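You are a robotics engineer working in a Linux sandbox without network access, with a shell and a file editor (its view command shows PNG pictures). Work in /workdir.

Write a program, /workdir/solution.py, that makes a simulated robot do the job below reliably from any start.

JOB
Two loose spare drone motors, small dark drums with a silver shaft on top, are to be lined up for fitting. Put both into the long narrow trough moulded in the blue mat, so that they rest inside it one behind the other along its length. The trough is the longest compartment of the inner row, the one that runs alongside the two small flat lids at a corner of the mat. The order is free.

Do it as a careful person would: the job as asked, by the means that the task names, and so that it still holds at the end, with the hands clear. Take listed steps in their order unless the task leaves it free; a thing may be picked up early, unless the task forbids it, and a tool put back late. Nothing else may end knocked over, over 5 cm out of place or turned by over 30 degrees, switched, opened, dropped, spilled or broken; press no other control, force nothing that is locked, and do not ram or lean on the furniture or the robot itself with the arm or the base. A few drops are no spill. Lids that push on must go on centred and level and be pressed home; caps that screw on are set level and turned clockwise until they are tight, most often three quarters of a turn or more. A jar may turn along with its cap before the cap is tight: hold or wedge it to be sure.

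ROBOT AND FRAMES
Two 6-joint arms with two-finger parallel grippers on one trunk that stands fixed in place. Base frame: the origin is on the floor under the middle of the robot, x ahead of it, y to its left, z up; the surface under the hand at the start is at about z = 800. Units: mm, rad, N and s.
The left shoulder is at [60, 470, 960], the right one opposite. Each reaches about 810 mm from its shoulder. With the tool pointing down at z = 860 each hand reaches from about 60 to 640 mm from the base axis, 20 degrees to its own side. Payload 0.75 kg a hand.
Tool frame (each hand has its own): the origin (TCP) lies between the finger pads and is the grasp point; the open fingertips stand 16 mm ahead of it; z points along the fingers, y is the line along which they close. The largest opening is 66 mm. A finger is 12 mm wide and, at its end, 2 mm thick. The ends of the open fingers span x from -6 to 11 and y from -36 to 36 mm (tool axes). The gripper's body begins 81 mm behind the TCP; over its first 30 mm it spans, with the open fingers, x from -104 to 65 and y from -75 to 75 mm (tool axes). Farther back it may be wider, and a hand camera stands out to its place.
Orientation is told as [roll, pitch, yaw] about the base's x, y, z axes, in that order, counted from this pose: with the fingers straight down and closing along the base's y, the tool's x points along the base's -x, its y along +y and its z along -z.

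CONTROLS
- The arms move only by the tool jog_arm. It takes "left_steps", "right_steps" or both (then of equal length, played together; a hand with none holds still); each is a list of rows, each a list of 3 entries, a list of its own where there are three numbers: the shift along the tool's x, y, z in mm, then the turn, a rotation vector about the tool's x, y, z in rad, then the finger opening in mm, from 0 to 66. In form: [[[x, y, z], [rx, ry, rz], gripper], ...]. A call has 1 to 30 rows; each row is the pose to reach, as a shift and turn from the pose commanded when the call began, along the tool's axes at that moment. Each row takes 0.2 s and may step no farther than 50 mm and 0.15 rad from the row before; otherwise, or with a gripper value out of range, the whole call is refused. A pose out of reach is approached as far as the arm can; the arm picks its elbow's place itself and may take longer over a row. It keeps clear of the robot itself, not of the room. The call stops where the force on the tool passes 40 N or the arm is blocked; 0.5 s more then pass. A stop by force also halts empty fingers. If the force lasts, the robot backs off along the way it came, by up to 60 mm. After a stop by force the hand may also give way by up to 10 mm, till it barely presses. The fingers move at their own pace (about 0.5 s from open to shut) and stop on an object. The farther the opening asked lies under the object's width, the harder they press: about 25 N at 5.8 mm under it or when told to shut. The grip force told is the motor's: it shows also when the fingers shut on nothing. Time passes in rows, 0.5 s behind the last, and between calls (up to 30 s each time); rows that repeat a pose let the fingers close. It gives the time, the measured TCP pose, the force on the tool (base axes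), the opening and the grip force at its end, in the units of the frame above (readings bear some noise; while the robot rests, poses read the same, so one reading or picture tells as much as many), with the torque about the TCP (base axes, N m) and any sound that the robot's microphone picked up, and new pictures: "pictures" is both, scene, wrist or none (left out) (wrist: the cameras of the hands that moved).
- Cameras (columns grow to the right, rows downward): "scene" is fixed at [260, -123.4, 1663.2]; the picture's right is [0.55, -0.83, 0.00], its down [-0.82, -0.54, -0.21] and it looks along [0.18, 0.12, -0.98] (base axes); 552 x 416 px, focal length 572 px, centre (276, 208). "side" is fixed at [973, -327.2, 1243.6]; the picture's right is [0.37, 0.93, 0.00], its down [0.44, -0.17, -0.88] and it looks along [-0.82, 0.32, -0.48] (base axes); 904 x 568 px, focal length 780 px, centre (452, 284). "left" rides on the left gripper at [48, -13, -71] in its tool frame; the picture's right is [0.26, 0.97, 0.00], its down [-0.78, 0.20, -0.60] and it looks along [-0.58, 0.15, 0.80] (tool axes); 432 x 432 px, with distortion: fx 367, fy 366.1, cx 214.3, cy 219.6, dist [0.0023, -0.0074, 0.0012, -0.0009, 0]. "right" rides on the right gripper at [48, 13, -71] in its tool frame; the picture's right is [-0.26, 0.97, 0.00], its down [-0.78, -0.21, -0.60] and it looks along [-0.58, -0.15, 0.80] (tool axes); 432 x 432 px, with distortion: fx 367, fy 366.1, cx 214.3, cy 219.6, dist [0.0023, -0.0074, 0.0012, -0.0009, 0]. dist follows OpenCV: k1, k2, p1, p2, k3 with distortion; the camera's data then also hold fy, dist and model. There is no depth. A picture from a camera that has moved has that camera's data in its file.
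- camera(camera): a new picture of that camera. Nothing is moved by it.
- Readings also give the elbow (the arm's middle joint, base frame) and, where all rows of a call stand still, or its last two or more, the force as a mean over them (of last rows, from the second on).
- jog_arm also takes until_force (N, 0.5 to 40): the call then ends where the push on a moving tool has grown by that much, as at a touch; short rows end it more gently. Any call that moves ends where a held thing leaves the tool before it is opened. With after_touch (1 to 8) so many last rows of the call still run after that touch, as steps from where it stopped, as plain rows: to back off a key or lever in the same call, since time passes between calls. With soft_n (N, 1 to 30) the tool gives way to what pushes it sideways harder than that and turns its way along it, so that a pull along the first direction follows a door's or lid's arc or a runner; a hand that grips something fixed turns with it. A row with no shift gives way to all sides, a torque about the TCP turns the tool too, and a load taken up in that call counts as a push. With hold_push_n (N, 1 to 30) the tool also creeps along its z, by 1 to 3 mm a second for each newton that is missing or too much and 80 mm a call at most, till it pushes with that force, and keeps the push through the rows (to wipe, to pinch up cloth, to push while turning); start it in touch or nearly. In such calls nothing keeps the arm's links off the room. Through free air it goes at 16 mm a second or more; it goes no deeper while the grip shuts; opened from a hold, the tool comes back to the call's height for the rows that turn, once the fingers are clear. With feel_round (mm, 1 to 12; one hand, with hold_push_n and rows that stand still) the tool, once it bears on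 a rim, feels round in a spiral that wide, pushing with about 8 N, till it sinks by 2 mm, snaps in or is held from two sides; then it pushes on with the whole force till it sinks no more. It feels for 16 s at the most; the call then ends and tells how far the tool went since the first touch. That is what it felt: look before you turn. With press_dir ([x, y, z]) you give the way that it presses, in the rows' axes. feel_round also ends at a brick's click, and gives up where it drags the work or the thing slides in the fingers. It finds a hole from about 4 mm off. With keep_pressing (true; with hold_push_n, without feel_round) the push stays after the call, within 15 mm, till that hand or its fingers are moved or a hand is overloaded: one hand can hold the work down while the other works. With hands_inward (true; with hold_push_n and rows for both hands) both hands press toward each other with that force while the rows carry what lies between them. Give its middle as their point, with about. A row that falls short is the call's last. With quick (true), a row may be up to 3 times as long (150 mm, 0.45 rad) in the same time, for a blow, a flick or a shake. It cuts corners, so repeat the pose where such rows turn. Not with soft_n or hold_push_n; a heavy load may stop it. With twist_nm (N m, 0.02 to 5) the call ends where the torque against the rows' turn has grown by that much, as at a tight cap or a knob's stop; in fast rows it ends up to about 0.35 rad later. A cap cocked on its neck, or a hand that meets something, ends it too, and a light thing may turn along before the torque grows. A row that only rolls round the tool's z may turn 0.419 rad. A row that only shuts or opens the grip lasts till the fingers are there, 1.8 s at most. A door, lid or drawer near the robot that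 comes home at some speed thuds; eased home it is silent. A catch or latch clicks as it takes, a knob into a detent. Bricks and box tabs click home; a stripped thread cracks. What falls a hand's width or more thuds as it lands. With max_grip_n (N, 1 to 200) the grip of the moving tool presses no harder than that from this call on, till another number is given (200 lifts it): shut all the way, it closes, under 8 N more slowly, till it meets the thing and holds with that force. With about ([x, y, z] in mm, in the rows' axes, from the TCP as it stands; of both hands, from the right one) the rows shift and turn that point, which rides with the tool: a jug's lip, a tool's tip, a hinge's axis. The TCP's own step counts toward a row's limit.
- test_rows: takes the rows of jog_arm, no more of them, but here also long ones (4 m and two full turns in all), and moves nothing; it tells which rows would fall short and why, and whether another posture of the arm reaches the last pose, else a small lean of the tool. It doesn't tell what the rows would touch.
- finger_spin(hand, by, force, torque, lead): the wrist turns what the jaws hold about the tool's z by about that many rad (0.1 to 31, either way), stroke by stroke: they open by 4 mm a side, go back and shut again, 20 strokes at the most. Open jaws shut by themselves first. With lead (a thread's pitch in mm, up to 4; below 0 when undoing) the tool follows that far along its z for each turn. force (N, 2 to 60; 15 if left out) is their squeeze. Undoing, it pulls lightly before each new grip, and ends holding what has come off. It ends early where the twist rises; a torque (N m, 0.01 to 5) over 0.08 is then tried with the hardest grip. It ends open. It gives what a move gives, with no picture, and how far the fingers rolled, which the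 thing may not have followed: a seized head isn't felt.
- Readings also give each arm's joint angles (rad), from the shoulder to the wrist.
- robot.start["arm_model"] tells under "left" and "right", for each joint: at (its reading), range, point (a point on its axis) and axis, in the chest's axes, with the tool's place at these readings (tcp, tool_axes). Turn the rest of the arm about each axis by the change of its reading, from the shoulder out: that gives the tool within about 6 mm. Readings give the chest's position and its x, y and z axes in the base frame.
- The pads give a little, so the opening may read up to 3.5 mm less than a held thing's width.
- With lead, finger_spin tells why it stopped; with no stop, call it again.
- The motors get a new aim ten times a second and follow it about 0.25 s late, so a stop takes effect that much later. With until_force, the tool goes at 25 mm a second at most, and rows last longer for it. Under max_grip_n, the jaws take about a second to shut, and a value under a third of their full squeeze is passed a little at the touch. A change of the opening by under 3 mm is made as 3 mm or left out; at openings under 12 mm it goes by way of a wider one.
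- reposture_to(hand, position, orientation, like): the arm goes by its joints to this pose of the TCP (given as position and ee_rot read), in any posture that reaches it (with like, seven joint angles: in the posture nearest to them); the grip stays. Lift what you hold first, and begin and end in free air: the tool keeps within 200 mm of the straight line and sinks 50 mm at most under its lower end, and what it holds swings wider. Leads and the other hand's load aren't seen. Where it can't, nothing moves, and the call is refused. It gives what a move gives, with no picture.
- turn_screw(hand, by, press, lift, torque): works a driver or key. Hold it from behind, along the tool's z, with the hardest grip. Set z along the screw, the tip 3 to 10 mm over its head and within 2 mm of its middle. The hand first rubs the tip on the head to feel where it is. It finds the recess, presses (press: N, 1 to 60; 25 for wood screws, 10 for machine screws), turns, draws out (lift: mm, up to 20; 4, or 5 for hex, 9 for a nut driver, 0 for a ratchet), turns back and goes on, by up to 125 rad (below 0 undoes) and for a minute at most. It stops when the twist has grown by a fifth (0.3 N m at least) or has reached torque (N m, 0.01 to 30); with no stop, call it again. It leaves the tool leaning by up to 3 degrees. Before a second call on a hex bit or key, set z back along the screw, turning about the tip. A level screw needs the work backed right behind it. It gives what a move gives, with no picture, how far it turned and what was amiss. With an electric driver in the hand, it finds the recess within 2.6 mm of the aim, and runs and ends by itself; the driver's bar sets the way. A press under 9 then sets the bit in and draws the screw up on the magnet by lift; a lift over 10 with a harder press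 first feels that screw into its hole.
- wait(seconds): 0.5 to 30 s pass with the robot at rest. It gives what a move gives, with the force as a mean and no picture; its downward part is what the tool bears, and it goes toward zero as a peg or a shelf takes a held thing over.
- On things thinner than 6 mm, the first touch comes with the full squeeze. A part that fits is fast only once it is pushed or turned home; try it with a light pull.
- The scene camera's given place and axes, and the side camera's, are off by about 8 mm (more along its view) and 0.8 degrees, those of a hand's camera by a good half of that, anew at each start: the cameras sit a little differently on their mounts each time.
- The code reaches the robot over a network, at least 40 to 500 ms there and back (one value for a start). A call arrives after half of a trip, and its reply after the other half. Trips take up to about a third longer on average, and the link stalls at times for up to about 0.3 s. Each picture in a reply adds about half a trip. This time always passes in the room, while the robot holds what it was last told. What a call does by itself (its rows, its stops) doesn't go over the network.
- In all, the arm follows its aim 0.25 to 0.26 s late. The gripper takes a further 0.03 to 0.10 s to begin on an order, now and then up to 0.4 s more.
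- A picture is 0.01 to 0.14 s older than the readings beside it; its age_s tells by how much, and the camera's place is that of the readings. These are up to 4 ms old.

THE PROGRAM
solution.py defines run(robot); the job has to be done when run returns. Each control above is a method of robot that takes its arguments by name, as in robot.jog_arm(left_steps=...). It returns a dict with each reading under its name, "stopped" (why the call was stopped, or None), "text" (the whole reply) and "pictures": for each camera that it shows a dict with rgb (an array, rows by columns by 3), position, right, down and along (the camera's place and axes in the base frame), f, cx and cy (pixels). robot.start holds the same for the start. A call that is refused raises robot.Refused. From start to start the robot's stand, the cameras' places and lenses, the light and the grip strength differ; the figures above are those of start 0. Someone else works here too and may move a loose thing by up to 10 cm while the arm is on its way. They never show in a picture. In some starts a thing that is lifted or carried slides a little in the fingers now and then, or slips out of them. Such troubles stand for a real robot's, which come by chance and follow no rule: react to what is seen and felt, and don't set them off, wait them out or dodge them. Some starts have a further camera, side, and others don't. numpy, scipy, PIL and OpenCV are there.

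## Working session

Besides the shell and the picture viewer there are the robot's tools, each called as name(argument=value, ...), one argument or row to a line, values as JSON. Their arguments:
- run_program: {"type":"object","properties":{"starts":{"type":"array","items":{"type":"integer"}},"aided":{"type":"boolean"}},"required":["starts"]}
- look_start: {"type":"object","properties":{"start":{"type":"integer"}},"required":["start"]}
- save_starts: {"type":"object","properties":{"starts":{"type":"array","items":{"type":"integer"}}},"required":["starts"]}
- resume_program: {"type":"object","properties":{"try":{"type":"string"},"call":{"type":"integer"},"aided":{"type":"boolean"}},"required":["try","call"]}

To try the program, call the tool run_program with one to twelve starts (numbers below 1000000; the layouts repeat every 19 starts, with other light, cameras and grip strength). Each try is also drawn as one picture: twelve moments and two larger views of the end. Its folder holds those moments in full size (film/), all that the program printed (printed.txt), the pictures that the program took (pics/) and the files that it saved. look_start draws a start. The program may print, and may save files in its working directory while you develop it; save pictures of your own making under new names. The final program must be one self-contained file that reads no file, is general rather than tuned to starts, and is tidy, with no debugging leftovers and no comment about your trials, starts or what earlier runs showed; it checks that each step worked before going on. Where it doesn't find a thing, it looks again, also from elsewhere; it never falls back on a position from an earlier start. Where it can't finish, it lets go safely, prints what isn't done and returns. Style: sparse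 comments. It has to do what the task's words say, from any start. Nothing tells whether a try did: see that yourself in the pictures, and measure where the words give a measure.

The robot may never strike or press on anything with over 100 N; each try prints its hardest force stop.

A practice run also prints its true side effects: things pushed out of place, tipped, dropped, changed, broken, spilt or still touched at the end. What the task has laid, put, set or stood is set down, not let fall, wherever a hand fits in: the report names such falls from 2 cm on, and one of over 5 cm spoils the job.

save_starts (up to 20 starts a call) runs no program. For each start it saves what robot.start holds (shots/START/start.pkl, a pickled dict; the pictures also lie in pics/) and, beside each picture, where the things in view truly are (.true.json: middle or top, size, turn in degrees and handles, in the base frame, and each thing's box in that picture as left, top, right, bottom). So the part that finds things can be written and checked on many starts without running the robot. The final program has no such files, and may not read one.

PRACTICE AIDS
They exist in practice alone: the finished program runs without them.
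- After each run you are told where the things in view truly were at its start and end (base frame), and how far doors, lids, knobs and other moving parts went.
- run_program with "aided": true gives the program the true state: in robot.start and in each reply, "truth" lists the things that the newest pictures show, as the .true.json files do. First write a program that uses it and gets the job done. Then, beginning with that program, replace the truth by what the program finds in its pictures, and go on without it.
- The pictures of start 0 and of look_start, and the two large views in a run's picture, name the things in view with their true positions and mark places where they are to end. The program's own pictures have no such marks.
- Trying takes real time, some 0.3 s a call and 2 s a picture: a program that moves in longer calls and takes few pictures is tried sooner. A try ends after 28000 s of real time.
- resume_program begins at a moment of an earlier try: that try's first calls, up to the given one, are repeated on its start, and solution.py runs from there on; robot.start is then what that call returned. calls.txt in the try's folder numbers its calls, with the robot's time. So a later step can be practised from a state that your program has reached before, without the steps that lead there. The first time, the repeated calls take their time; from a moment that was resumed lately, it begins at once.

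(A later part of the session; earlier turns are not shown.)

run_program(
  starts=[0,1,2,3,4,5],
)

```text
start 0: the program ran to its end; ended at 76 s after 28 calls; force stops 0; side effects: none; picture: runs/007_start0/film.png
truly, at the start (base frame, mm): spare motor middle [440.0, -40.0, 804.0], turned -90.0 degrees; long mat tray top [536.0, -92.0, 802.0], turned -90.0 degrees; spare motor middle [460.0, -110.0, 804.0], turned -90.0 degrees; spare motor's bell middle [440.0, -40.0, 813.0], turned to -0.0 degrees (shut 0.0, open 360.0); silicone work mat middle [447.0, -225.0, 803.0], turned -90.0 degrees; spare motor's bell middle [460.0, -110.0, 813.0], turned to -0.0 degrees (shut 0.0, open 360.0); outer screw box lid middle [579.0, -39.0, 807.0], turned to -0.0 degrees (shut 0.0, open 150.0); inner screw box lid middle [579.0, -115.0, 807.0], turned to -0.0 degrees (shut 0.0, open 150.0); battery pack middle [660.0, -200.0, 824.0], turned -90.0 degrees; battery pack middle [665.0, 10.0, 824.0], turned -90.0 degrees; black wire of the yellow pack middle [668.0, 85.0, 817.0]; plug of the yellow pack middle [665.0, 137.0, 809.0], turned 0.0 degrees; red wire of the yellow pack middle [677.0, 85.0, 817.0]; black wire of the red pack middle [663.0, -125.0, 817.0]; red wire of the red pack middle [672.0, -125.0, 817.0]; circuit board middle [650.0, -360.0, 806.0], turned -82.0 degrees
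truly, at the end (base frame, mm): spare motor middle [537.0, -152.0, 804.0], turned -90.0 degrees; long mat tray top [537.0, -92.0, 802.0], turned -90.0 degrees; spare motor middle [538.0, -92.0, 804.0], turned -90.0 degrees; silicone work mat middle [448.0, -225.0, 803.0], turned -90.0 degrees; spare motor's bell middle [537.0, -152.0, 813.0], turned to -0.5 degrees (shut 0.0, open 360.0); circuit board middle [650.0, -360.0, 806.0], turned -82.0 degrees; brass insert middle [645.0, -480.0, 822.0], slid to 0.0 (shut 0.0, open 5.0); circuit board middle [650.0, -410.0, 806.0], turned -90.0 degrees; printed camera mount middle [645.0, -480.0, 812.0], turned -90.0 degrees; spare motor's bell middle [538.0, -92.0, 813.0], turned to 0.5 degrees (shut 0.0, open 360.0); inner screw box lid middle [579.0, -114.0, 807.0], turned to -0.0 degrees (shut 0.0, open 150.0); battery pack middle [660.0, -200.0, 824.0], turned -90.0 degrees; throttle stick middle [703.0, 274.0, 861.0], turned to -25.0 degrees (shut -25.0, open 25.0)
truly, parts that move: spare motor's bell turns from 0 (shut) to 360 (open) degrees: -0 at the start, -0 to -0 on the way, 0 at the end; spare motor's bell turns from 0 (shut) to 360 (open) degrees: -0 at the start, -0 to -0 on the way, 0 at the end; outer screw box lid turns from 0 (shut) to 150 (open) degrees: -0 at the start, -0 to 0.1 on the way, -0 at the end; inner screw box lid turns from 0 (shut) to 150 (open) degrees: -0 at the start, -0 to -0 on the way, -0 at the end; brass insert slides from 0 (shut) to 5 (open) mm: 0 at the start, 0 to 0 on the way, 0 at the end; throttle stick turns from -25 (shut) to 25 (open) degrees: -25 at the start, -25 to -25 on the way, -25 at the end; spare motor's bell turns from 0 (shut) to 360 (open) degrees: 0.1 at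 the start, 0.1 to 0.1 on the way, 0.1 at the end; spare motor's bell turns from 0 (shut) to 360 (open) degrees: 0.5 at the start, 0.5 to 0.5 on the way, 0.5 at the end
loose [array([ 12.5, 115. ,   2. ]), array([ -7.5, 185. ,   2. ])] seated []
plan right [ 12. 115.   2.] [ 89.25 132.     2.  ] [16. 12. 12.]
set down at [ 92.4 133.3   0.4] [-1.2  0.2]
plan right [ -8. 185.   2.] [89.25 73.    2.  ] [16. 12. 12.]
set down at [90.6 72.9  0.2] [-1.  -0.1]
loose [] seated [array([90.61827044, 72.86688012,  0.22916647]), array([ 92.42540411, 133.33919234,   0.37456937])]
Both motors rest in the trough.

start 1: the program ran to its end; ended at 130 s after 55 calls; force stops 1, the hardest at 40 N; side effects: none; picture: runs/007_start1/film.png
truly, at the start (base frame, mm): spare motor middle [440.0, 10.0, 804.0], turned -90.0 degrees; long mat tray top [536.0, -42.0, 802.0], turned -90.0 degrees; spare motor middle [460.0, -60.0, 804.0], turned -90.0 degrees; spare motor's bell middle [440.0, 10.0, 813.0], turned to -0.0 degrees (shut 0.0, open 360.0); spare motor's bell middle [460.0, -60.0, 813.0], turned to -0.0 degrees (shut 0.0, open 360.0); silicone work mat middle [447.0, -175.0, 803.0], turned -90.0 degrees; outer screw box lid middle [579.0, 11.0, 807.0], turned to -0.0 degrees (shut 0.0, open 150.0); inner screw box lid middle [579.0, -65.0, 807.0], turned to -0.0 degrees (shut 0.0, open 150.0); black wire of the yellow pack middle [668.0, 135.0, 817.0]; battery pack middle [665.0, 60.0, 824.0], turned -90.0 degrees; plug of the yellow pack middle [665.0, 187.0, 809.0], turned 0.0 degrees; red wire of the yellow pack middle [677.0, 135.0, 817.0]; plug of the red pack middle [660.0, -23.0, 809.0], turned 0.0 degrees; pitch stick middle [714.0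, 236.0, 863.0], turned to 0.0 degrees (shut -25.0, open 25.0); battery pack middle [660.0, -150.0, 824.0], turned -90.0 degrees; pitch gimbal middle [714.0, 236.0, 839.0], turned to -0.0 degrees (shut -25.0, open 25.0)
truly, at the end (base frame, mm): spare motor middle [536.0, -42.0, 804.0], turned -53.0 degrees; long mat tray top [537.0, -41.0, 802.0], turned -90.0 degrees; spare motor middle [537.0, -106.0, 804.0], turned -97.0 degrees; silicone work mat middle [448.0, -174.0, 803.0], turned -90.0 degrees; brass insert middle [645.0, -430.0, 822.0], slid to 0.0 (shut 0.0, open 5.0); printed camera mount middle [645.0, -430.0, 812.0], turned -90.0 degrees; circuit board middle [650.0, -360.0, 806.0], turned -90.0 degrees; spare motor's bell middle [537.0, -106.0, 813.0], turned to -1.2 degrees (shut 0.0, open 360.0); circuit board middle [650.0, -310.0, 806.0], turned -82.0 degrees; nut driver middle [650.0, 479.0, 815.0], turned 175.0 degrees; throttle stick middle [703.0, 324.0, 861.0], turned to -25.0 degrees (shut -25.0, open 25.0)
truly, parts that move: spare motor's bell turns from 0 (shut) to 360 (open) degrees: -0 at the start, -0 to -0 on the way, 0 at the end; spare motor's bell turns from 0 (shut) to 360 (open) degrees: -0 at the start, -0 to -0 on the way, -0 at the end; outer screw box lid turns from 0 (shut) to 150 (open) degrees: -0 at the start, -0 to 0.1 on the way, -0 at the end; inner screw box lid turns from 0 (shut) to 150 (open) degrees: -0 at the start, -0 to 0.1 on the way, -0 at the end; pitch stick turns from -25 (shut) to 25 (open) degrees: 0 at the start, 0 to 0 on the way, 0 at the end; pitch gimbal turns from -25 (shut) to 25 (open) degrees: -0 at the start, -0 to -0 on the way, -0 at the end; throttle stick turns from -25 (shut) to 25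 (open) degrees: -25 at the start, -25 to -25 on the way, -25 at the end; spare motor's bell turns from 0 (shut) to 360 (open) degrees: 3.1 at the start, 3.1 to 3.1 on the way, 3.1 at the end
loose [array([ 13.5, 114. ,   2. ]), array([ -5.5, 183. ,   2. ])] seated []
plan right [ 14. 114.   2.] [89.25 73.    2.  ] [16. 12. 12.]
trouble: the motor slides out of the fingers
plan right [ 15. 120.   0.] [89.25 73.    2.  ] [16. 12. 12.]
trouble: the right arm was stopped: stopped in row 3 (right hand): the held thing left the tool; the commanded pose is now the measured one
plan right [ -6. 186.   1.] [ 89.25 132.     2.  ] [19. 24. 24.]
trouble: the right arm was stopped: stopped in row 1 (right hand): the force on the tool passed its limit at 40 N (the readings are from after the stop); the commanded pose is now the measured one
plan right [ -2. 184.  -1.] [ 89.25 132.     2.  ] [19. 24. 24.]
trouble: the right arm was stopped: stopped in row 9 (right hand): the held thing left the tool; the commanded pose is now the measured one
plan right [ 53. 142.   0.] [ 89.25 132.     2.  ] [19.  0. 24.]
set down at [ 90.6 132.5   0.3] [-1.2  0.3]
loose [] seated [array([ 90.62593436, 132.45757861,   0.26797154]), array([91.38493072, 68.15064006, -0.34475315])]
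Both motors rest in the trough.

start 2: the program ran to its end; ended at 103 s after 39 calls; force stops 0; side effects: none; picture: runs/007_start2/film.png
truly, at the start (base frame, mm): spare motor middle [440.0, 60.0, 804.0], turned -90.0 degrees; long mat tray top [537.0, 8.0, 802.0], turned -90.0 degrees; spare motor middle [460.0, -10.0, 804.0], turned -90.0 degrees; spare motor's bell middle [440.0, 60.0, 813.0], turned to -0.0 degrees (shut 0.0, open 360.0); spare motor's bell middle [460.0, -10.0, 813.0], turned to -0.0 degrees (shut 0.0, open 360.0); outer screw box lid middle [579.0, 61.0, 807.0], turned to -0.0 degrees (shut 0.0, open 150.0); silicone work mat middle [447.0, -125.0, 803.0], turned -90.0 degrees; black wire of the yellow pack middle [668.0, 185.0, 817.0]; plug of the yellow pack middle [665.0, 237.0, 809.0], turned 0.0 degrees; red wire of the yellow pack middle [677.0, 185.0, 817.0]; battery pack middle [665.0, 110.0, 824.0], turned -90.0 degrees; inner screw box lid middle [579.0, -15.0, 807.0], turned to -0.0 degrees (shut 0.0, open 150.0); pitch stick middle [714.0, 286.0, 863.0], turned to 0.0 degrees (shut -25.0, open 25.0); pitch gimbal middle [714.0, 286.0, 839.0], turned to -0.0 degrees (shut -25.0, open 25.0); plug of the red pack middle [660.0, 27.0, 809.0], turned 0.0 degrees; throttle stick middle [703.0, 374.0, 861.0], turned to -25.0 degrees (shut -25.0, open 25.0)
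truly, at the end (base frame, mm): spare motor middle [539.0, 66.0, 804.0], turned -71.0 degrees; long mat tray top [537.0, 8.0, 802.0], turned -90.0 degrees; spare motor middle [536.0, -51.0, 804.0], turned -89.0 degrees; silicone work mat middle [448.0, -125.0, 803.0], turned -90.0 degrees; brass insert middle [645.0, -380.0, 822.0], slid to 0.0 (shut 0.0, open 5.0); printed camera mount middle [645.0, -380.0, 812.0], turned -90.0 degrees; circuit board middle [650.0, -310.0, 806.0], turned -90.0 degrees; circuit board middle [650.0, -260.0, 806.0], turned -82.0 degrees; spare motor's bell middle [539.0, 66.0, 813.0], turned to 0.5 degrees (shut 0.0, open 360.0); plug of the yellow pack middle [665.0, 237.0, 809.0], turned 0.0 degrees
truly, parts that move: spare motor's bell turns from 0 (shut) to 360 (open) degrees: -0 at the start, -0 to -0 on the way, -0 at the end; spare motor's bell turns from 0 (shut) to 360 (open) degrees: -0 at the start, -0 to -0 on the way, -0 at the end; outer screw box lid turns from 0 (shut) to 150 (open) degrees: -0 at the start, -0 to -0 on the way, -0 at the end; inner screw box lid turns from 0 (shut) to 150 (open) degrees: -0 at the start, -0 to -0 on the way, -0 at the end; pitch stick turns from -25 (shut) to 25 (open) degrees: 0 at the start, 0 to 0 on the way, 0 at the end; pitch gimbal turns from -25 (shut) to 25 (open) degrees: -0 at the start, -0 to -0 on the way, -0 at the end; throttle stick turns from -25 (shut) to 25 (open) degrees: -25 at the start, -25 to -25 on the way, -25 at the end; spare motor's bell turns from 0 (shut) to 360 (open) degrees: -0.2 at the start, -0.2 to -0.2 on the way, -0.2 at the end
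loose [array([ -7.5, 185. ,   2. ]), array([ 12.5, 116. ,   2. ])] seated []
plan left [ -8. 185.   2.] [ 89.25 194.     2.  ] [ 16. -12. -12.]
trouble: the motor isn't where it was
loose [array([-85.5, 168. ,   2. ]), array([ 12.5, 116. ,   2. ])] seated []
plan right [ 12. 116.   2.] [89.25 73.    2.  ] [19. 12. 12.]
set down at [90.6 75.   0.2] [-1.  -1.6]
plan left [-86. 168.   2.] [ 89.25 194.     2.  ] [ 16. -12. -12.]
set down at [ 93.1 191.9   0.7] [-0.3 -0.2]
loose [] seated [array([ 93.14258549, 191.93521617,   0.65922395]), array([90.6366255 , 74.96248568,  0.17983286])]
Both motors rest in the trough.

start 3: the program ran to its end; ended at 73 s after 30 calls; force stops 0; side effects: none; picture: runs/007_start3/film.png
truly, at the start (base frame, mm): spare motor middle [440.0, -40.0, 804.0], turned -90.0 degrees; long mat tray top [536.0, -92.0, 802.0], turned -90.0 degrees; spare motor middle [460.0, -110.0, 804.0], turned -90.0 degrees; spare motor's bell middle [440.0, -40.0, 813.0], turned to -0.0 degrees (shut 0.0, open 360.0); spare motor's bell middle [460.0, -110.0, 813.0], turned to -0.0 degrees (shut 0.0, open 360.0); outer screw box lid middle [579.0, -39.0, 807.0], turned to -0.0 degrees (shut 0.0, open 150.0); silicone work mat middle [447.0, -225.0, 803.0], turned -90.0 degrees; inner screw box lid middle [579.0, -115.0, 807.0], turned to -0.0 degrees (shut 0.0, open 150.0); battery pack middle [665.0, 10.0, 824.0], turned -90.0 degrees; black wire of the yellow pack middle [668.0, 85.0, 817.0]; plug of the yellow pack middle [665.0, 137.0, 809.0], turned 0.0 degrees; red wire of the yellow pack middle [677.0, 85.0, 817.0]; plug of the red pack middle [660.0, -73.0, 809.0], turned 0.0 degrees; pitch stick middle [714.0, 186.0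, 863.0], turned to 0.0 degrees (shut -25.0, open 25.0); black wire of the red pack middle [663.0, -125.0, 817.0]; pitch gimbal middle [714.0, 186.0, 839.0], turned to -0.0 degrees (shut -25.0, open 25.0)
truly, at the end (base frame, mm): spare motor middle [536.0, -151.0, 804.0], turned -93.0 degrees; long mat tray top [537.0, -92.0, 802.0], turned -90.0 degrees; spare motor middle [534.0, -94.0, 804.0], turned -92.0 degrees; silicone work mat middle [448.0, -225.0, 803.0], turned -90.0 degrees; spare motor's bell middle [536.0, -151.0, 813.0], turned to 1.6 degrees (shut 0.0, open 360.0); circuit board middle [650.0, -360.0, 806.0], turned -82.0 degrees; nut driver middle [650.0, 429.0, 815.0], turned 175.0 degrees; circuit board middle [650.0, -410.0, 806.0], turned -90.0 degrees; brass insert middle [645.0, -480.0, 822.0], slid to 0.0 (shut 0.0, open 5.0); spare motor's bell middle [534.0, -94.0, 813.0], turned to -0.4 degrees (shut 0.0, open 360.0); printed camera mount middle [645.0, -480.0, 812.0], turned -90.0 degrees; inner screw box lid middle [579.0, -115.0, 807.0], turned to -0.0 degrees (shut 0.0, open 150.0); battery pack middle [660.0, -200.0, 824.0], turned -90.0 degrees; throttle stick middle [703.0, 274.0, 861.0], turned to -25.0 degrees (shut -25.0, open 25.0)
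truly, parts that move: spare motor's bell turns from 0 (shut) to 360 (open) degrees: -0 at the start, -0 to -0 on the way, -0 at the end; spare motor's bell turns from 0 (shut) to 360 (open) degrees: -0 at the start, -0 to -0 on the way, -0 at the end; outer screw box lid turns from 0 (shut) to 150 (open) degrees: -0 at the start, -0 to -0 on the way, -0 at the end; inner screw box lid turns from 0 (shut) to 150 (open) degrees: -0 at the start, -0 to -0 on the way, -0 at the end; pitch stick turns from -25 (shut) to 25 (open) degrees: 0 at the start, 0 to 0 on the way, 0 at the end; pitch gimbal turns from -25 (shut) to 25 (open) degrees: -0 at the start, -0 to -0 on the way, -0 at the end; throttle stick turns from -25 (shut) to 25 (open) degrees: -25 at the start, -25 to -25 on the way, -25 at the end; spare motor's bell turns from 0 (shut) to 360 (open) degrees: 0 at the start, 0 to 0 on the way, 0 at the end
loose [array([ 12.5, 115. ,   2. ]), array([ -6.5, 185. ,   2. ])] seated []
plan right [ 12. 115.   2.] [ 89.25 132.     2.  ] [16. 12. 12.]
trouble: the right arm was stopped: stopped in row 3 (right hand): the held thing left the tool; the commanded pose is now the measured one
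plan right [ -6. 185.   2.] [89.25 73.    2.  ] [16. 12. 12.]
set down at [90.1 74.2  0.1] [-0.4 -0.3]
loose [] seated [array([90.09685454, 74.19010977,  0.08254179]), array([ 88.36916049, 131.19202038,  -0.5831743 ])]
Both motors rest in the trough.

start 4: the program ran to its end; ended at 230 s after 87 calls; force stops 0; side effects: none; picture: runs/007_start4/film.png
truly, at the start (base frame, mm): spare motor middle [440.0, 10.0, 804.0], turned -90.0 degrees; long mat tray top [536.0, -42.0, 802.0], turned -90.0 degrees; spare motor middle [460.0, -60.0, 804.0], turned -90.0 degrees; spare motor's bell middle [440.0, 10.0, 813.0], turned to -0.0 degrees (shut 0.0, open 360.0); spare motor's bell middle [460.0, -60.0, 813.0], turned to -0.0 degrees (shut 0.0, open 360.0); silicone work mat middle [447.0, -175.0, 803.0], turned -90.0 degrees; outer screw box lid middle [579.0, 11.0, 807.0], turned to -0.0 degrees (shut 0.0, open 150.0); inner screw box lid middle [579.0, -65.0, 807.0], turned to -0.0 degrees (shut 0.0, open 150.0); battery pack middle [665.0, 60.0, 824.0], turned -90.0 degrees; black wire of the yellow pack middle [668.0, 135.0, 817.0]; plug of the yellow pack middle [665.0, 187.0, 809.0], turned 0.0 degrees; red wire of the yellow pack middle [677.0, 135.0, 817.0]; battery pack middle [660.0, -150.0, 824.0], turned -90.0 degrees; plug of the red pack middle [660.0, -23.0, 809.0], turned 0.0 degrees; circuit board middle [650.0, -310.0, 806.0], turned -82.0 degrees; pitch stick middle [714.0, 236.0, 863.0], turned to 0.0 degrees (shut -25.0, open 25.0)
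truly, at the end (base frame, mm): spare motor middle [440.0, 10.0, 804.0], turned -90.0 degrees; long mat tray top [536.0, -42.0, 802.0], turned -90.0 degrees; spare motor middle [460.0, -60.0, 804.0], turned -90.0 degrees; silicone work mat middle [447.0, -175.0, 803.0], turned -90.0 degrees; brass insert middle [645.0, -430.0, 822.0], slid to 0.0 (shut 0.0, open 5.0); spare motor's bell middle [460.0, -60.0, 813.0], turned to -0.0 degrees (shut 0.0, open 360.0); printed camera mount middle [645.0, -430.0, 812.0], turned -90.0 degrees; circuit board middle [650.0, -360.0, 806.0], turned -90.0 degrees; circuit board middle [650.0, -310.0, 806.0], turned -82.0 degrees; nut driver middle [650.0, 479.0, 815.0], turned 175.0 degrees; throttle stick middle [703.0, 324.0, 861.0], turned to -25.0 degrees (shut -25.0, open 25.0); spare motor's bell middle [440.0, 10.0, 813.0], turned to -0.0 degrees (shut 0.0, open 360.0)
truly, parts that move: spare motor's bell turns from 0 (shut) to 360 (open) degrees: -0 at the start, -0 to -0 on the way, -0 at the end; spare motor's bell turns from 0 (shut) to 360 (open) degrees: -0 at the start, -0 to -0 on the way, -0 at the end; outer screw box lid turns from 0 (shut) to 150 (open) degrees: -0 at the start, -0 to -0 on the way, -0 at the end; inner screw box lid turns from 0 (shut) to 150 (open) degrees: -0 at the start, -0 to -0 on the way, -0 at the end; pitch stick turns from -25 (shut) to 25 (open) degrees: 0 at the start, 0 to 0 on the way, 0 at the end; throttle stick turns from -25 (shut) to 25 (open) degrees: -25 at the start, -25 to -25 on the way, -25 at the end; brass insert slides from 0 (shut) to 5 (open) mm: 0 at the start, 0 to 0 on the way, 0 at the end
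loose [array([ 12.5, 114. ,   2. ]), array([ -7.5, 184. ,   2. ])] seated []
trouble: the right hand can't make out the mat
trouble: the right hand can't make out the mat
trouble: the right hand can't make out the mat
trouble: the right hand can't make out the mat
trouble: the right hand can't make out the mat
trouble: the right hand can't make out the mat
trouble: the right hand can't make out the mat
trouble: the right hand can't make out the mat
trouble: the right hand can't make out the mat
trouble: the right hand can't make out the mat
trouble: the right hand can't make out the mat
trouble: the right hand can't make out the mat
trouble: the right hand can't make out the mat
trouble: the right hand can't make out the mat
Not done: 0 of 2 motors are in the trough.

start 5: the program crashed; ended at 58 s after 49 calls; force stops 0; side effects: mat is still touched; picture: runs/007_start5/film.png
truly, at the start (base frame, mm): spare motor middle [440.0, 60.0, 804.0], turned -90.0 degrees; long mat tray top [537.0, 8.0, 802.0], turned -90.0 degrees; spare motor middle [460.0, -10.0, 804.0], turned -90.0 degrees; silicone work mat middle [448.0, -125.0, 803.0], turned -90.0 degrees; spare motor's bell middle [460.0, -10.0, 813.0], turned to -0.0 degrees (shut 0.0, open 360.0); spare motor's bell middle [440.0, 60.0, 813.0], turned to -0.0 degrees (shut 0.0, open 360.0); inner screw box lid middle [579.0, -14.0, 807.0], turned to -0.0 degrees (shut 0.0, open 150.0); outer screw box lid middle [579.0, 61.0, 807.0], turned to -0.0 degrees (shut 0.0, open 150.0); battery pack middle [660.0, -100.0, 824.0], turned -90.0 degrees; black wire of the red pack middle [663.0, -25.0, 817.0]; red wire of the red pack middle [672.0, -25.0, 817.0]; plug of the red pack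 middle [660.0, 27.0, 809.0], turned 0.0 degrees; circuit board middle [650.0, -260.0, 806.0], turned -82.0 degrees; circuit board middle [650.0, -310.0, 806.0], turned -90.0 degrees; battery pack middle [665.0, 110.0, 824.0], turned -90.0 degrees; battery pack middle [740.0, -70.0, 824.0], turned -90.0 degrees
truly, at the end (base frame, mm): spare motor middle [518.0, 59.0, 808.0], turned -131.0 degrees; long mat tray top [538.0, 7.0, 802.0], turned -90.0 degrees; spare motor middle [461.0, -11.0, 804.0], turned -90.0 degrees; spare motor's bell middle [518.0, 59.0, 817.0], turned to 23.4 degrees (shut 0.0, open 360.0); outer screw box lid middle [581.0, 60.0, 807.0], turned to -0.0 degrees (shut 0.0, open 150.0); spare motor's bell middle [461.0, -11.0, 813.0], turned to 0.0 degrees (shut 0.0, open 360.0); inner screw box lid middle [580.0, -16.0, 807.0], turned to -0.0 degrees (shut 0.0, open 150.0); plug of the red pack middle [660.0, 27.0, 809.0], turned 0.0 degrees; battery pack middle [665.0, 110.0, 824.0], turned -90.0 degrees; black wire of the red pack middle [663.0, -25.0, 817.0]; red wire of the red pack middle [672.0, -25.0, 817.0]; black wire of the yellow pack middle [668.0, 185.0, 817.0]; red wire of the yellow pack middle [677.0, 185.0, 817.0]; silicone work mat middle [449.0, -126.0, 803.0], turned -90.0 degrees; battery pack middle [660.0, -100.0, 824.0], turned -90.0 degrees; plug of the green pack middle [740.0, 57.0, 809.0], turned 0.0 degrees
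truly, parts that move: spare motor's bell turns from 0 (shut) to 360 (open) degrees: -0 at the start, -0 to -0 on the way, 0 at the end; spare motor's bell turns from 0 (shut) to 360 (open) degrees: -0 at the start, -0 to -0 on the way, -0 at the end; inner screw box lid turns from 0 (shut) to 150 (open) degrees: -0 at the start, -0 to 0.2 on the way, -0 at the end; outer screw box lid turns from 0 (shut) to 150 (open) degrees: -0 at the start, -0 to 0.2 on the way, -0 at the end; throttle stick turns from -25 (shut) to 25 (open) degrees: -25 at the start, -25 to -25 on the way, -25 at the end; spare motor's bell turns from 0 (shut) to 360 (open) degrees: 0.2 at the start, 0.2 to 0.2 on the way, 0.2 at the end; spare motor's bell turns from 0 (shut) to 360 (open) degrees: 0.2 at the start, 0.2 to 0.2 on the way, 0.2 at the end; spare motor's bell turns from 0 (shut) to 360 (open) degrees: 0.2 at the start, 0.2 to 0.2 on the way, 0.2 at the end
uble: row 1 steps farther than a row can; nothing moved
trouble: row 1 steps farther than a row can; nothing moved
trouble: row 1 steps farther than a row can; nothing moved
trouble: row 1 steps farther than a row can; nothing moved
trouble: row 1 steps farther than a row can; nothing moved
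trouble: row 1 steps farther than a row can; nothing moved
trouble: row 1 steps farther than a row can; nothing moved
trouble: row 1 steps farther than a row can; nothing moved
trouble: row 1 steps farther than a row can; nothing moved
trouble: row 1 steps farther than a row can; nothing moved
trouble: row 1 steps farther than a row can; nothing moved
trouble: row 1 steps farther than a row can; nothing moved
trouble: row 1 steps farther than a row can; nothing moved
trouble: row 1 steps farther than a row can; nothing moved
trouble: row 1 steps farther than a row can; nothing moved
trouble: row 1 steps farther than a row can; nothing moved
Traceback (most recent call last):
  File "solution.py", line 888, in run
    _run(_Rec(robot))
    ~~~~^^^^^^^^^^^^^
  File "solution.py", line 851, in run
    job.clear_hands()
    ~~~~~~~~~~~~~~~^^
  File "solution.py", line 658, in clear_hands
    hand.arm.park()
    ~~~~~~~~~~~~~^^
  File "solution.py", line 452, in park
    self.move(rise + [rest], 30, learn=False)
    ~~~~~~~~~^^^^^^^^^^^^^^^^^^^^^^^^^^^^^^^^
  File "solution.py", line 868, in _m
    _move(s, goals, pace, look, learn)
    ~~~~~^^^^^^^^^^^^^^^^^^^^^^^^^^^^^
  File "solution.py", line 437, in move
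    self.send(aims[at:at + 30], look and at + 30 >= len(aims))
    ~~~~~~~~~^^^^^^^^^^^^^^^^^^^^^^^^^^^^^^^^^^^^^^^^^^^^^^^^^
  File "solution.py", line 409, in send
    self.reply = self.robot.jog_arm(**{f"{self.side}_steps": rows}, pictures="wrist" if look else "none", **options)
                 ~~~~~~~~~~~~~~~~~~^^^^^^^^^^^^^^^^^^^^^^^^^^^^^^^^^^^^^^^^^^^^^^^^^^^^^^^^^^^^^^^^^^^^^^^^^^^^^^^^^
  File "solution.py", line 862, in f
    out = getattr(s.r, name)(**kw); _LOG.append((name, kw, out)); return out
Refused: row 1 steps farther than a row can; nothing moved
```

```bash
cd /workdir; cut -c1-190 runs/007_start1/trace.txt
```

```text
   #1 t2.6 left by [-24.4 228.2  28.7] miss [0.4 0.7 2.8] F [11.3, -5.9, 3.0] gap 66.0 0.0
   #2 t5.4 right by [ -13.3 -204.9  -59.9] miss [ 1.4 -0.1  1.6] F [10.5, 6.1, 5.4] gap 66.0 0.0
loose [array([ 13.5, 114. ,   2. ]), array([ -5.5, 183. ,   2. ])] seated []
   #4 t10.7 right by [ 84.6 281.  -71.6] miss [2.1 1.1 4.6] F [-10.5, -14.5, -3.6] gap 45.9 0.0
      look True offset [-13.7   0.4  -2. ] twist [ 1.6 -0.1  2.6] tool [-61.6  86.5 152.6] lead [[-26, -9, -3, -20], [4, 11, 3, -6]]
plan right [ 14. 114.   2.] [89.25 73.    2.  ] [16. 12. 12.]
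   #5 t13.2 right by [ 48.   21.5 -47.3] miss [2.5 3.4 1.1] F [-11.6, -13.1, 0.1] gap 45.9 0.0
      look True offset [-13.6   0.7  -2.4] twist [ 1.5 -0.3  2.4] tool [-11.1 112.  106. ] lead [[-26, -3, -3, -17], [4, 11, 3, -6]]
pick 90 [ 14.2 115.7   0.3] [0.2 0.8] [ 4.1 -2.5 91.7]
   #6 t15.3 right by [ 11.1   0.7 -48.6] miss [1.1 1.6 2.7] F [-11.3, -12.0, 3.1] gap 45.9 0.1
      look True offset [-13.9   0.2  -2.8] twist [ 1.5 -0.4  2.2] tool [  0.8 113.8  59.7] lead [[-26, -3, -3, -14], [6, 11, 3, -6]]
pick 42 [ 15.2 115.9  -0.4] [-1.1 -0.4] [ 1.3 -1.2 44.9]
   #7 t17.9 right by [  8.8   0.8 -33.8] miss [ 1.3 -0.3 -0.1] F [-12.6, -12.9, 3.8] gap 45.9 0.1
      look True offset [-13.4   0.5  -3.1] twist [ 1.5 -0.6  2.4] tool [ 11.4 114.7  25.5] lead [[-26, -5, -3, -9], [8, 11, 3, -6]]
pick 10 [ 14.6 116.1   0.6] [-0.8  0. ] [1.8 0.6 7.9]
   #8 t20.0 right by [  0.3   0.8 -10.1] miss [0.9 3.1 3.2] F [-12.3, -15.3, 5.1] gap 46.2 0.8
      look True offset [-13.8   0.3  -3.1] twist [ 1.5 -0.6  2.4] tool [ 12.2 118.3  18.6] lead [[-26, -5, -3, -9], [8, 11, 3, -6]]
pick -2.0 [ 14.8 116.    0.6] [-0.9 -0.1] [ 1.3 -2.9  0.9]
      look True offset [-14.6   0.1  -2.6] twist [ 1.7 -0.5  2.5] tool [ 13.2 118.5  19.1] lead [[-26, -5, -3, -9], [8, 11, 3, -6]]
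held [-0.5 -0.5  2. ] [ 14.6 118.2   1.2] [-0.8 -0.2]
   #10 t24.7 right by [-0.  0. 14.] miss [ 0.   1.2 -1.8] F [-0.8, -1.3, -7.0] gap 26.0 31.1
      look True offset [-14.6   0.   -2.7] twist [ 1.6 -0.4  2.5] tool [ 13.3 119.5  31.2] lead [[-29, -4, -3, -9], [8, 11, 3, -5]]
held [5.4 0.  9.5] [ 10.2 118.7   3.9] [2.5 1.2]
trouble: the motor slides out of the fingers
   #11 t26.9 right by [ -0.    0.  -12.9] miss [2.4 1.  6.9] F [2.9, 1.5, 8.8] gap 26.0 30.8
   #13 t31.1 right by [-20.3  -4.6  66.8] miss [-2.9 -1.1 -8.7] F [8.6, 10.6, -5.2] gap 37.2 0.0
      look True offset [-13.8   0.7  -2.6] twist [ 1.6 -0.4  2.4] tool [ -7.  115.4  83.5] lead [[-34, -4, -3, -9], [8, 11, 2, -5]]
plan right [ 15. 120.   0.] [89.25 73.    2.  ] [16. 12. 12.]
   #14 t33.2 right by [-5.2 -1.5 19.8] miss [0.1 1.8 3. ] F [0.8, 0.6, -8.7] gap 46.2 0.0
      look True offset [-13.8   0.8  -2.9] twist [ 1.5 -0.3  2.4] tool [-12.2 115.8 106. ] lead [[-35, -4, -3, -9], [8, 11, 4, -2]]
pick 90 [ 15.5 119.5  -0.9] [-0.6  0.5] [ 1.8 -2.8 93.5]
   #15 t35.5 right by [ 13.5   0.7 -49.8] miss [1.2 0.5 1.7] F [-6.9, -7.1, 4.2] gap 46.2 0.1
      look True offset [-13.8   0.1  -2.7] twist [ 1.5 -0.4  2.3] tool [  2.6 116.3  58.1] lead [[-35, -4, -3, -6], [9, 11, 4, -2]]
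pick 42 [ 15.8 119.6  -0.7] [-1.3  0.1] [ 1.6  0.1 43.3]
   #16 t38.0 right by [  7.6   2.  -32.4] miss [-0.6  0.  -1. ] F [-11.4, -12.6, 2.9] gap 46.2 0.1
      look True offset [-13.6   0.1  -3.2] twist [ 1.4 -0.5  2.4] tool [  9.7 118.4  24.2] lead [[-35, -3, -3, -8], [8, 11, 4, -2]]
pick 10 [ 15.1 119.8   0.5] [-0.9 -0.2] [-0.6  0.3  7.4]
   #17 t40.1 right by [ 2.5  0.8 -8.9] miss [0.4 0.2 3.4] F [-14.0, -14.0, 5.8] gap 46.2 0.9
      look True offset [-13.6   0.1  -3.4] twist [ 1.5 -0.6  2.4] tool [ 12.7 119.4  18.5] lead [[-35, -3, -3, -8], [8, 11, 4, -2]]
pick -2.0 [ 15.1 119.7   0.6] [-0.8 -0. ] [ 0.8 -0.2  1. ]
      look True offset [-14.7   0.1  -2.7] twist [ 1.5 -0.5  2.6] tool [ 14.3 120.3  19. ] lead [[-35, -3, -3, -8], [8, 11, 4, -2]]
held [-0.8 -0.4  1.7] [ 15.8 120.3   1.5] [-0.6 -0.4]
   #19 t44.4 right by [ 0.  0. 14.] miss [-0.9  0.8 -1.1] F [-0.8, -0.3, -8.3] gap 26.4 31.0
      look True offset [-14.6   0.2  -2.6] twist [ 1.6 -0.4  2.5] tool [ 13.4 121.2  32. ] lead [[-37, 0, -3, -8], [8, 11, 4, -6]]
held [-0.8 -0.4  1.6] [ 14.7 121.1  14.6] [-0.3 -0.1]
   #20 t47.7 right by [ 72.7 -49.2   0.3] miss [-1.6  1.7 -2.7] F [-19.9, -14.5, -0.5] gap 26.4 30.1
      look True offset [-14.5  -1.2  -3.4] twist [ 1.2 -0.6  2.1] tool [84.9 72.6 28.8] lead [[-37, 1, -3, -8], [5, 11, -2, -6]]
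held [-0.8 -0.4  1.5] [86.1 72.6 11.5] [ 0.  -0.4]
place 14.0 [-3.2 -0.4  9.5]
   #21 t49.7 right by [ 3.1  0.5 -2.5] miss [0.2 1.1 1.2] F [-18.8, -15.8, 2.6] gap 26.4 29.9
      look True offset [-14.8  -1.5  -3.1] twist [ 0.9 -0.5  2.2] tool [87.8 73.9 27.8] lead [[-37, 3, -6, -8], [6, 11, -2, -6]]
held [4.4 0.9 6. ] [84.7 75.3  4. ] [ 1.5 -3.5]
place 7.0 [-4.5  2.3  2. ]
   #22 t51.8 right by [ 4.5 -2.2  4.9] miss [-1.   2.4  0.5] F [-19.1, -14.8, 1.7] gap 26.4 30.8
      look True offset [-14.7  -1.2  -2.8] twist [ 1.2 -0.5  2.2] tool [91.5 74.5 33.5] lead [[-37, 4, -6, -8], [6, 11, -2, -5]]
held [8.6 1.1 9.9] [85.3 75.7  4.5] [ 2.  -4.7]
place 7.0 [-4.   2.7  2.5]
trouble: the right arm was stopped: stopped in row 3 (right hand): the held thing left the tool; the commanded pose is now the measured one
   #25 t57.8 right by [-18.6  -3.4  67.4] miss [-0.  -0.5 -4. ] F [20.9, 16.1, -1.1] gap 36.6 0.1
      look True offset [-15.   -0.6  -2.8] twist [ 1.4 -0.1  2.4] tool [ 76.2  67.  100.2] lead [[-42, 4, -6, -8], [6, 16, -2, -7]]
plan right [ -6. 186.   1.] [ 89.25 132.     2.  ] [19. 24. 24.]
   #26 t60.9 right by [-112.3  106.4    2.8] miss [-0.8 -0.8 -3.2] F [-9.4, -14.8, 0.5] gap 45.6 0.0
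      look True offset [-12.9  -0.4  -3.9] twist [ 1.6 -0.2  2.2] tool [-35.3 172.3  98.7] lead [[-42, 4, -4, -7], [6, 16, -2, -7]]
pick 90 [ -4.8 186.3  -0.5] [0.3 0.1] [-1.4  1.  87.6]
   #27 t62.9 right by [ 14.5   6.9 -42.7] miss [-0.4 -0.9 -1.4] F [-11.7, -16.5, 0.9] gap 45.6 0.0
      look True offset [-12.4  -0.1  -4.7] twist [ 1.8 -0.4  2.3] tool [-20.7 178.7  53.8] lead [[-42, 1, -4, -10], [5, 16, -2, -7]]
pick 42 [ -4.3 186.6  -0.4] [-0.5  0.4] [-1.4  1.  40.1]
   #28 t65.3 right by [  9.9   5.1 -28. ] miss [-0.1  0.4 -0.5] F [-9.6, -11.5, 3.2] gap 45.6 0.1
      look True offset [-11.6   0.1  -5.3] twist [ 1.9 -0.6  2.3] tool [-10.2 184.4  24.7] lead [[-42, 0, -4, -11], [3, 16, 0, -7]]
pick 10 [ -3.5 187.1  -0.7] [-0.9  0.1] [-0.4 -0.2  9.3]
   #29 t67.4 right by [  3.3   1.2 -10.6] miss [-0.6  0.4  3.1] F [-14.6, -17.8, 6.1] gap 45.9 0.7
      look True offset [-11.6   0.1  -5.2] twist [ 1.9 -0.5  2.4] tool [ -7.4 186.   17.3] lead [[-42, 0, -4, -11], [3, 16, 0, -7]]
pick -2.0 [ -3.3 187.2  -0.6] [-1.   0.1] [-0.1 -0.6  1.2]
   #30 t69.2 right by [ 0.7 -0.3 -5.1] miss [-0.4  0.9  4.9] F [4.1, 9.8, 16.9] gap 46.2 1.6
      look True offset [-11.4   0.2  -5.2] twist [ 1.9 -0.6  2.4] tool [ -7.  186.7  17.1] lead [[-42, 0, -4, -11], [3, 16, 0, -7]]
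pick -4.0 [ -3.3 187.3  -0.7] [-0.9  0.2] [ 0.5 -1.   0.9]
trouble: the right arm was stopped: stopped in row 1 (right hand): the force on the tool passed its limit at 40 N (the readings are from after the stop); the commanded pose is now the measur
   #33 t74.4 right by [-21.5  -9.7  65.9] miss [-0.9 -2.4 -9.2] F [0.6, -0.4, -8.6] gap 35.3 0.1
      look True offset [-12.8  -0.3  -4.7] twist [ 1.6 -0.4  2.2] tool [-28.4 172.3  74.9] lead [[-50, 0, -4, -11], [3, 18, 0, -13]]
plan right [ -2. 184.  -1.] [ 89.25 132.     2.  ] [19. 24. 24.]
   #34 t77.0 right by [-3.8 -2.3 26.3] miss [-0.7 -0.3  2.4] F [7.5, 9.5, -5.0] gap 46.5 0.2
      look True offset [-13.3  -0.4  -4. ] twist [ 1.6 -0.2  2.3] tool [-33.3 169.6 104.3] lead [[-50, 0, -4, -11], [3, 14, 0, -10]]
pick 90 [ -1.6 183.5  -1.7] [-0.7 -0.1] [ 0.1 -0.4 94.4]
   #35 t79.3 right by [ 15.9   6.7 -49.5] miss [-0.5 -0.7 -4.4] F [-11.6, -16.7, 2.1] gap 46.5 0.0
      look True offset [-12.8  -0.4  -4.1] twist [ 1.7 -0.3  2.3] tool [-17.5 175.6  50.3] lead [[-50, 2, -4, -13], [-1, 14, 0, -10]]
pick 42 [ -1.9 183.6  -0.4] [-0.8  0. ] [-2.1  1.2 36.6]
   #36 t82.0 right by [  9.2   5.  -24.5] miss [-1.8  0.3 -3. ] F [-12.7, -16.7, 2.3] gap 46.5 0.1
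      look True offset [-11.6  -0.2  -4.9] twist [ 1.8 -0.4  2.4] tool [ -9.  181.2  22. ] lead [[-50, 3, -4, -16], [-4, 14, 0, -10]]
pick 10 [ -1.  184.   -0.3] [-0.8  0.1] [-2.6 -0.6  6.8]
   #37 t84.2 right by [ 4.5  1.2 -7.6] miss [0.4 0.3 3.4] F [-14.1, -17.3, 6.0] gap 46.5 0.0
      look True offset [-12.   -0.1  -5. ] twist [ 1.8 -0.4  2.4] tool [ -4.4 182.8  17.7] lead [[-50, 3, -4, -16], [-4, 14, 0, -10]]
pick -2.0 [ -1.4 184.1  -0.2] [-0.9  0.1] [ 0.8 -0.1  0.9]
      look True offset [-11.8  -0.2  -5.3] twist [ 2.  -0.5  2.3] tool [ -0.7 184.3  17.3] lead [[-50, 3, -4, -16], [-4, 14, 0, -10]]
held [-1.9 -0.5  2. ] [  2.3 185.   -0.4] [-1.8 -0.7]
   #39 t88.8 right by [ 0. -0. 14.] miss [-0.7 -0.6 -1.5] F [0.7, -0.3, -9.3] gap 26.4 30.1
      look True offset [-12.3  -0.1  -5.5] twist [ 2.1 -0.4  2.1] tool [ -1.8 183.8  29.6] lead [[-50, 1, -4, -16], [-4, 14, 1, -8]]
held [-1.7 -0.4  1.8] [  0.8 184.4  12.1] [-1.3 -0.4]
trouble: the right arm was stopped: stopped in row 9 (right hand): the held thing left the tool; the commanded pose is now the measured one
   #42 t96.4 right by [-20.6  -9.3  66.2] miss [ 0.4 -0.2 -2. ] F [20.0, 19.4, -2.0] gap 37.5 0.0
      look True offset [-14.7  -1.4  -2.8] twist [1.4 0.2 2.3] tool [ 55.3 123.1  94.4] lead [[-54, 1, -1, -16], [-4, 18, 1, -11]]
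plan right [ 53. 142.   0.] [ 89.25 132.     2.  ] [19.  0. 24.]
   #43 t99.9 right by [-35.5  18.7   7.4] miss [-0.3  1.  -3.3] F [-9.7, -12.8, -1.0] gap 45.6 0.1
      look True offset [-14.   -0.2  -2.6] twist [ 1.4 -0.7  2.4] tool [ 20.1 143.8  98.7] lead [[-54, -1, -3, -16], [-5, 18, 1, -6]]
pick 90 [ 54.3 140.7  -0.8] [-0.7  0.8] [-0.5 -3.5 88.1]
   #44 t102.2 right by [ 16.7  -3.3 -43. ] miss [ 1.1  0.9 -0.7] F [-17.1, -21.1, -0.7] gap 45.6 0.0
      look True offset [-14.4  -0.1  -2.6] twist [ 1.5 -0.9  2.4] tool [ 37.6 141.6  55. ] lead [[-54, -4, -3, -10], [-5, 18, 1, -6]]
pick 42 [ 54.2 140.9  -0.3] [-1.1  0.5] [ 0.7 -1.  40.7]
   #45 t104.9 right by [  9.6  -0.8 -29.1] miss [ 1.3 -0.4  0.3] F [-13.4, -13.0, 2.5] gap 45.6 0.1
      look True offset [-14.5  -0.2  -3. ] twist [ 1.4 -0.9  2.4] tool [ 48.4 140.3  25.8] lead [[-54, -6, -3, -8], [-5, 18, 1, -6]]
pick 10 [ 53.6 141.    0.7] [-1.  0.] [1.4 0.6 8.4]
   #46 t107.1 right by [  1.5   0.6 -10.4] miss [1.7 1.1 3.3] F [-17.4, -19.0, 4.9] gap 45.6 0.7
      look True offset [-14.9   0.   -2.6] twist [ 1.5 -1.   2.6] tool [ 51.2 142.3  19.1] lead [[-54, -6, -3, -8], [-5, 18, 1, -6]]
pick -2.0 [ 52.9 141.3   1.3] [-0.8  0.2] [ 2.3 -1.   0.3]
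      look True offset [-14.6  -0.2  -2.5] twist [ 1.6 -0.9  2.5] tool [ 52.3 142.   18.9] lead [[-54, -6, -3, -8], [-5, 18, 1, -6]]
held [-0.4 -0.5  1.7] [ 53.5 141.4   1.3] [-0.7  0.2]
   #48 t111.7 right by [ 0.  0. 14.] miss [0.7 1.1 2.2] F [4.3, 5.6, -8.1] gap 26.4 30.6
      look True offset [-14.8  -0.1  -2.6] twist [ 1.6 -0.8  2.4] tool [ 52.9 143.2  35. ] lead [[-54, -2, -3, -8], [-5, 18, 2, -7]]
held [-0.3 -0.4  1.4] [ 53.7 142.8  17.6] [-0.5 -0.2]
   #49 t114.9 right by [ 32.9 -12.9  -3.1] miss [-0.4  0.4 -1.9] F [-17.9, -14.1, 1.3] gap 26.4 30.5
      look True offset [-14.6  -2.7  -4.1] twist [ 1.4 -0.4  2.1] tool [ 85.6 128.3  28.5] lead [[-54, 3, -3, -8], [-9, 18, 3, -7]]
held [-0.1 -0.4  1.2] [ 85.9 128.   11.2] [1.  0.5]
place 14.0 [-3.4 -4.   9.2]
   #50 t117.3 right by [ 3.2  3.9 -2.3] miss [ 0.2  0.  -1.4] F [-13.1, -11.9, 2.5] gap 26.4 30.7
      look True offset [-14.6  -2.   -3.8] twist [ 1.6 -0.3  2.1] tool [ 89.  132.9  25.1] lead [[-54, 4, -1, -8], [-11, 18, 3, -7]]
held [-0.1 -0.4  1.2] [ 89.5 132.5   7.8] [0.3 0.7]
place 7.0 [0.2 0.5 5.8]
   #51 t119.5 right by [-0.2 -0.6 -7.8] miss [-0.3 -0.1  0.9] F [15.7, 15.6, 10.0] gap 26.4 30.4
      look True offset [-14.4  -2.1  -3.8] twist [ 1.7 -0.4  2.2] tool [ 88.7 132.   18.2] lead [[-54, 4, -1, -8], [-11, 18, 3, -7]]
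held [-0.  -0.4  1.3] [ 89.5 131.9   0.8] [-0.9 -0.2]
place -2.0 [ 0.3 -0.1 -1.2]
   #53 t124.6 right by [-15.4  -6.7  47.1] miss [-2.9 -2.4 -3. ] F [14.7, 13.4, -4.9] gap 36.6 0.1
      look True offset [-14.8  -2.3  -3.5] twist [ 1.4 -0.1  2.2] tool [ 70.  122.6  62.9] lead [[-54, 4, -1, -8], [-11, 14, 3, -7]]
set down at [ 90.6 132.5   0.3] [-1.2  0.3]
   #54 t130.0 right by [-221.  -320.1  153.6] miss [-0.6 -1.4  6.1] F [10.6, 6.4, 2.4] gap 36.6 0.0
loose [] seated [array([ 90.62593436, 132.45757861,   0.26797154]), array([91.38493072, 68.15064006, -0.34475315])]
Both motors rest in the trough.
```

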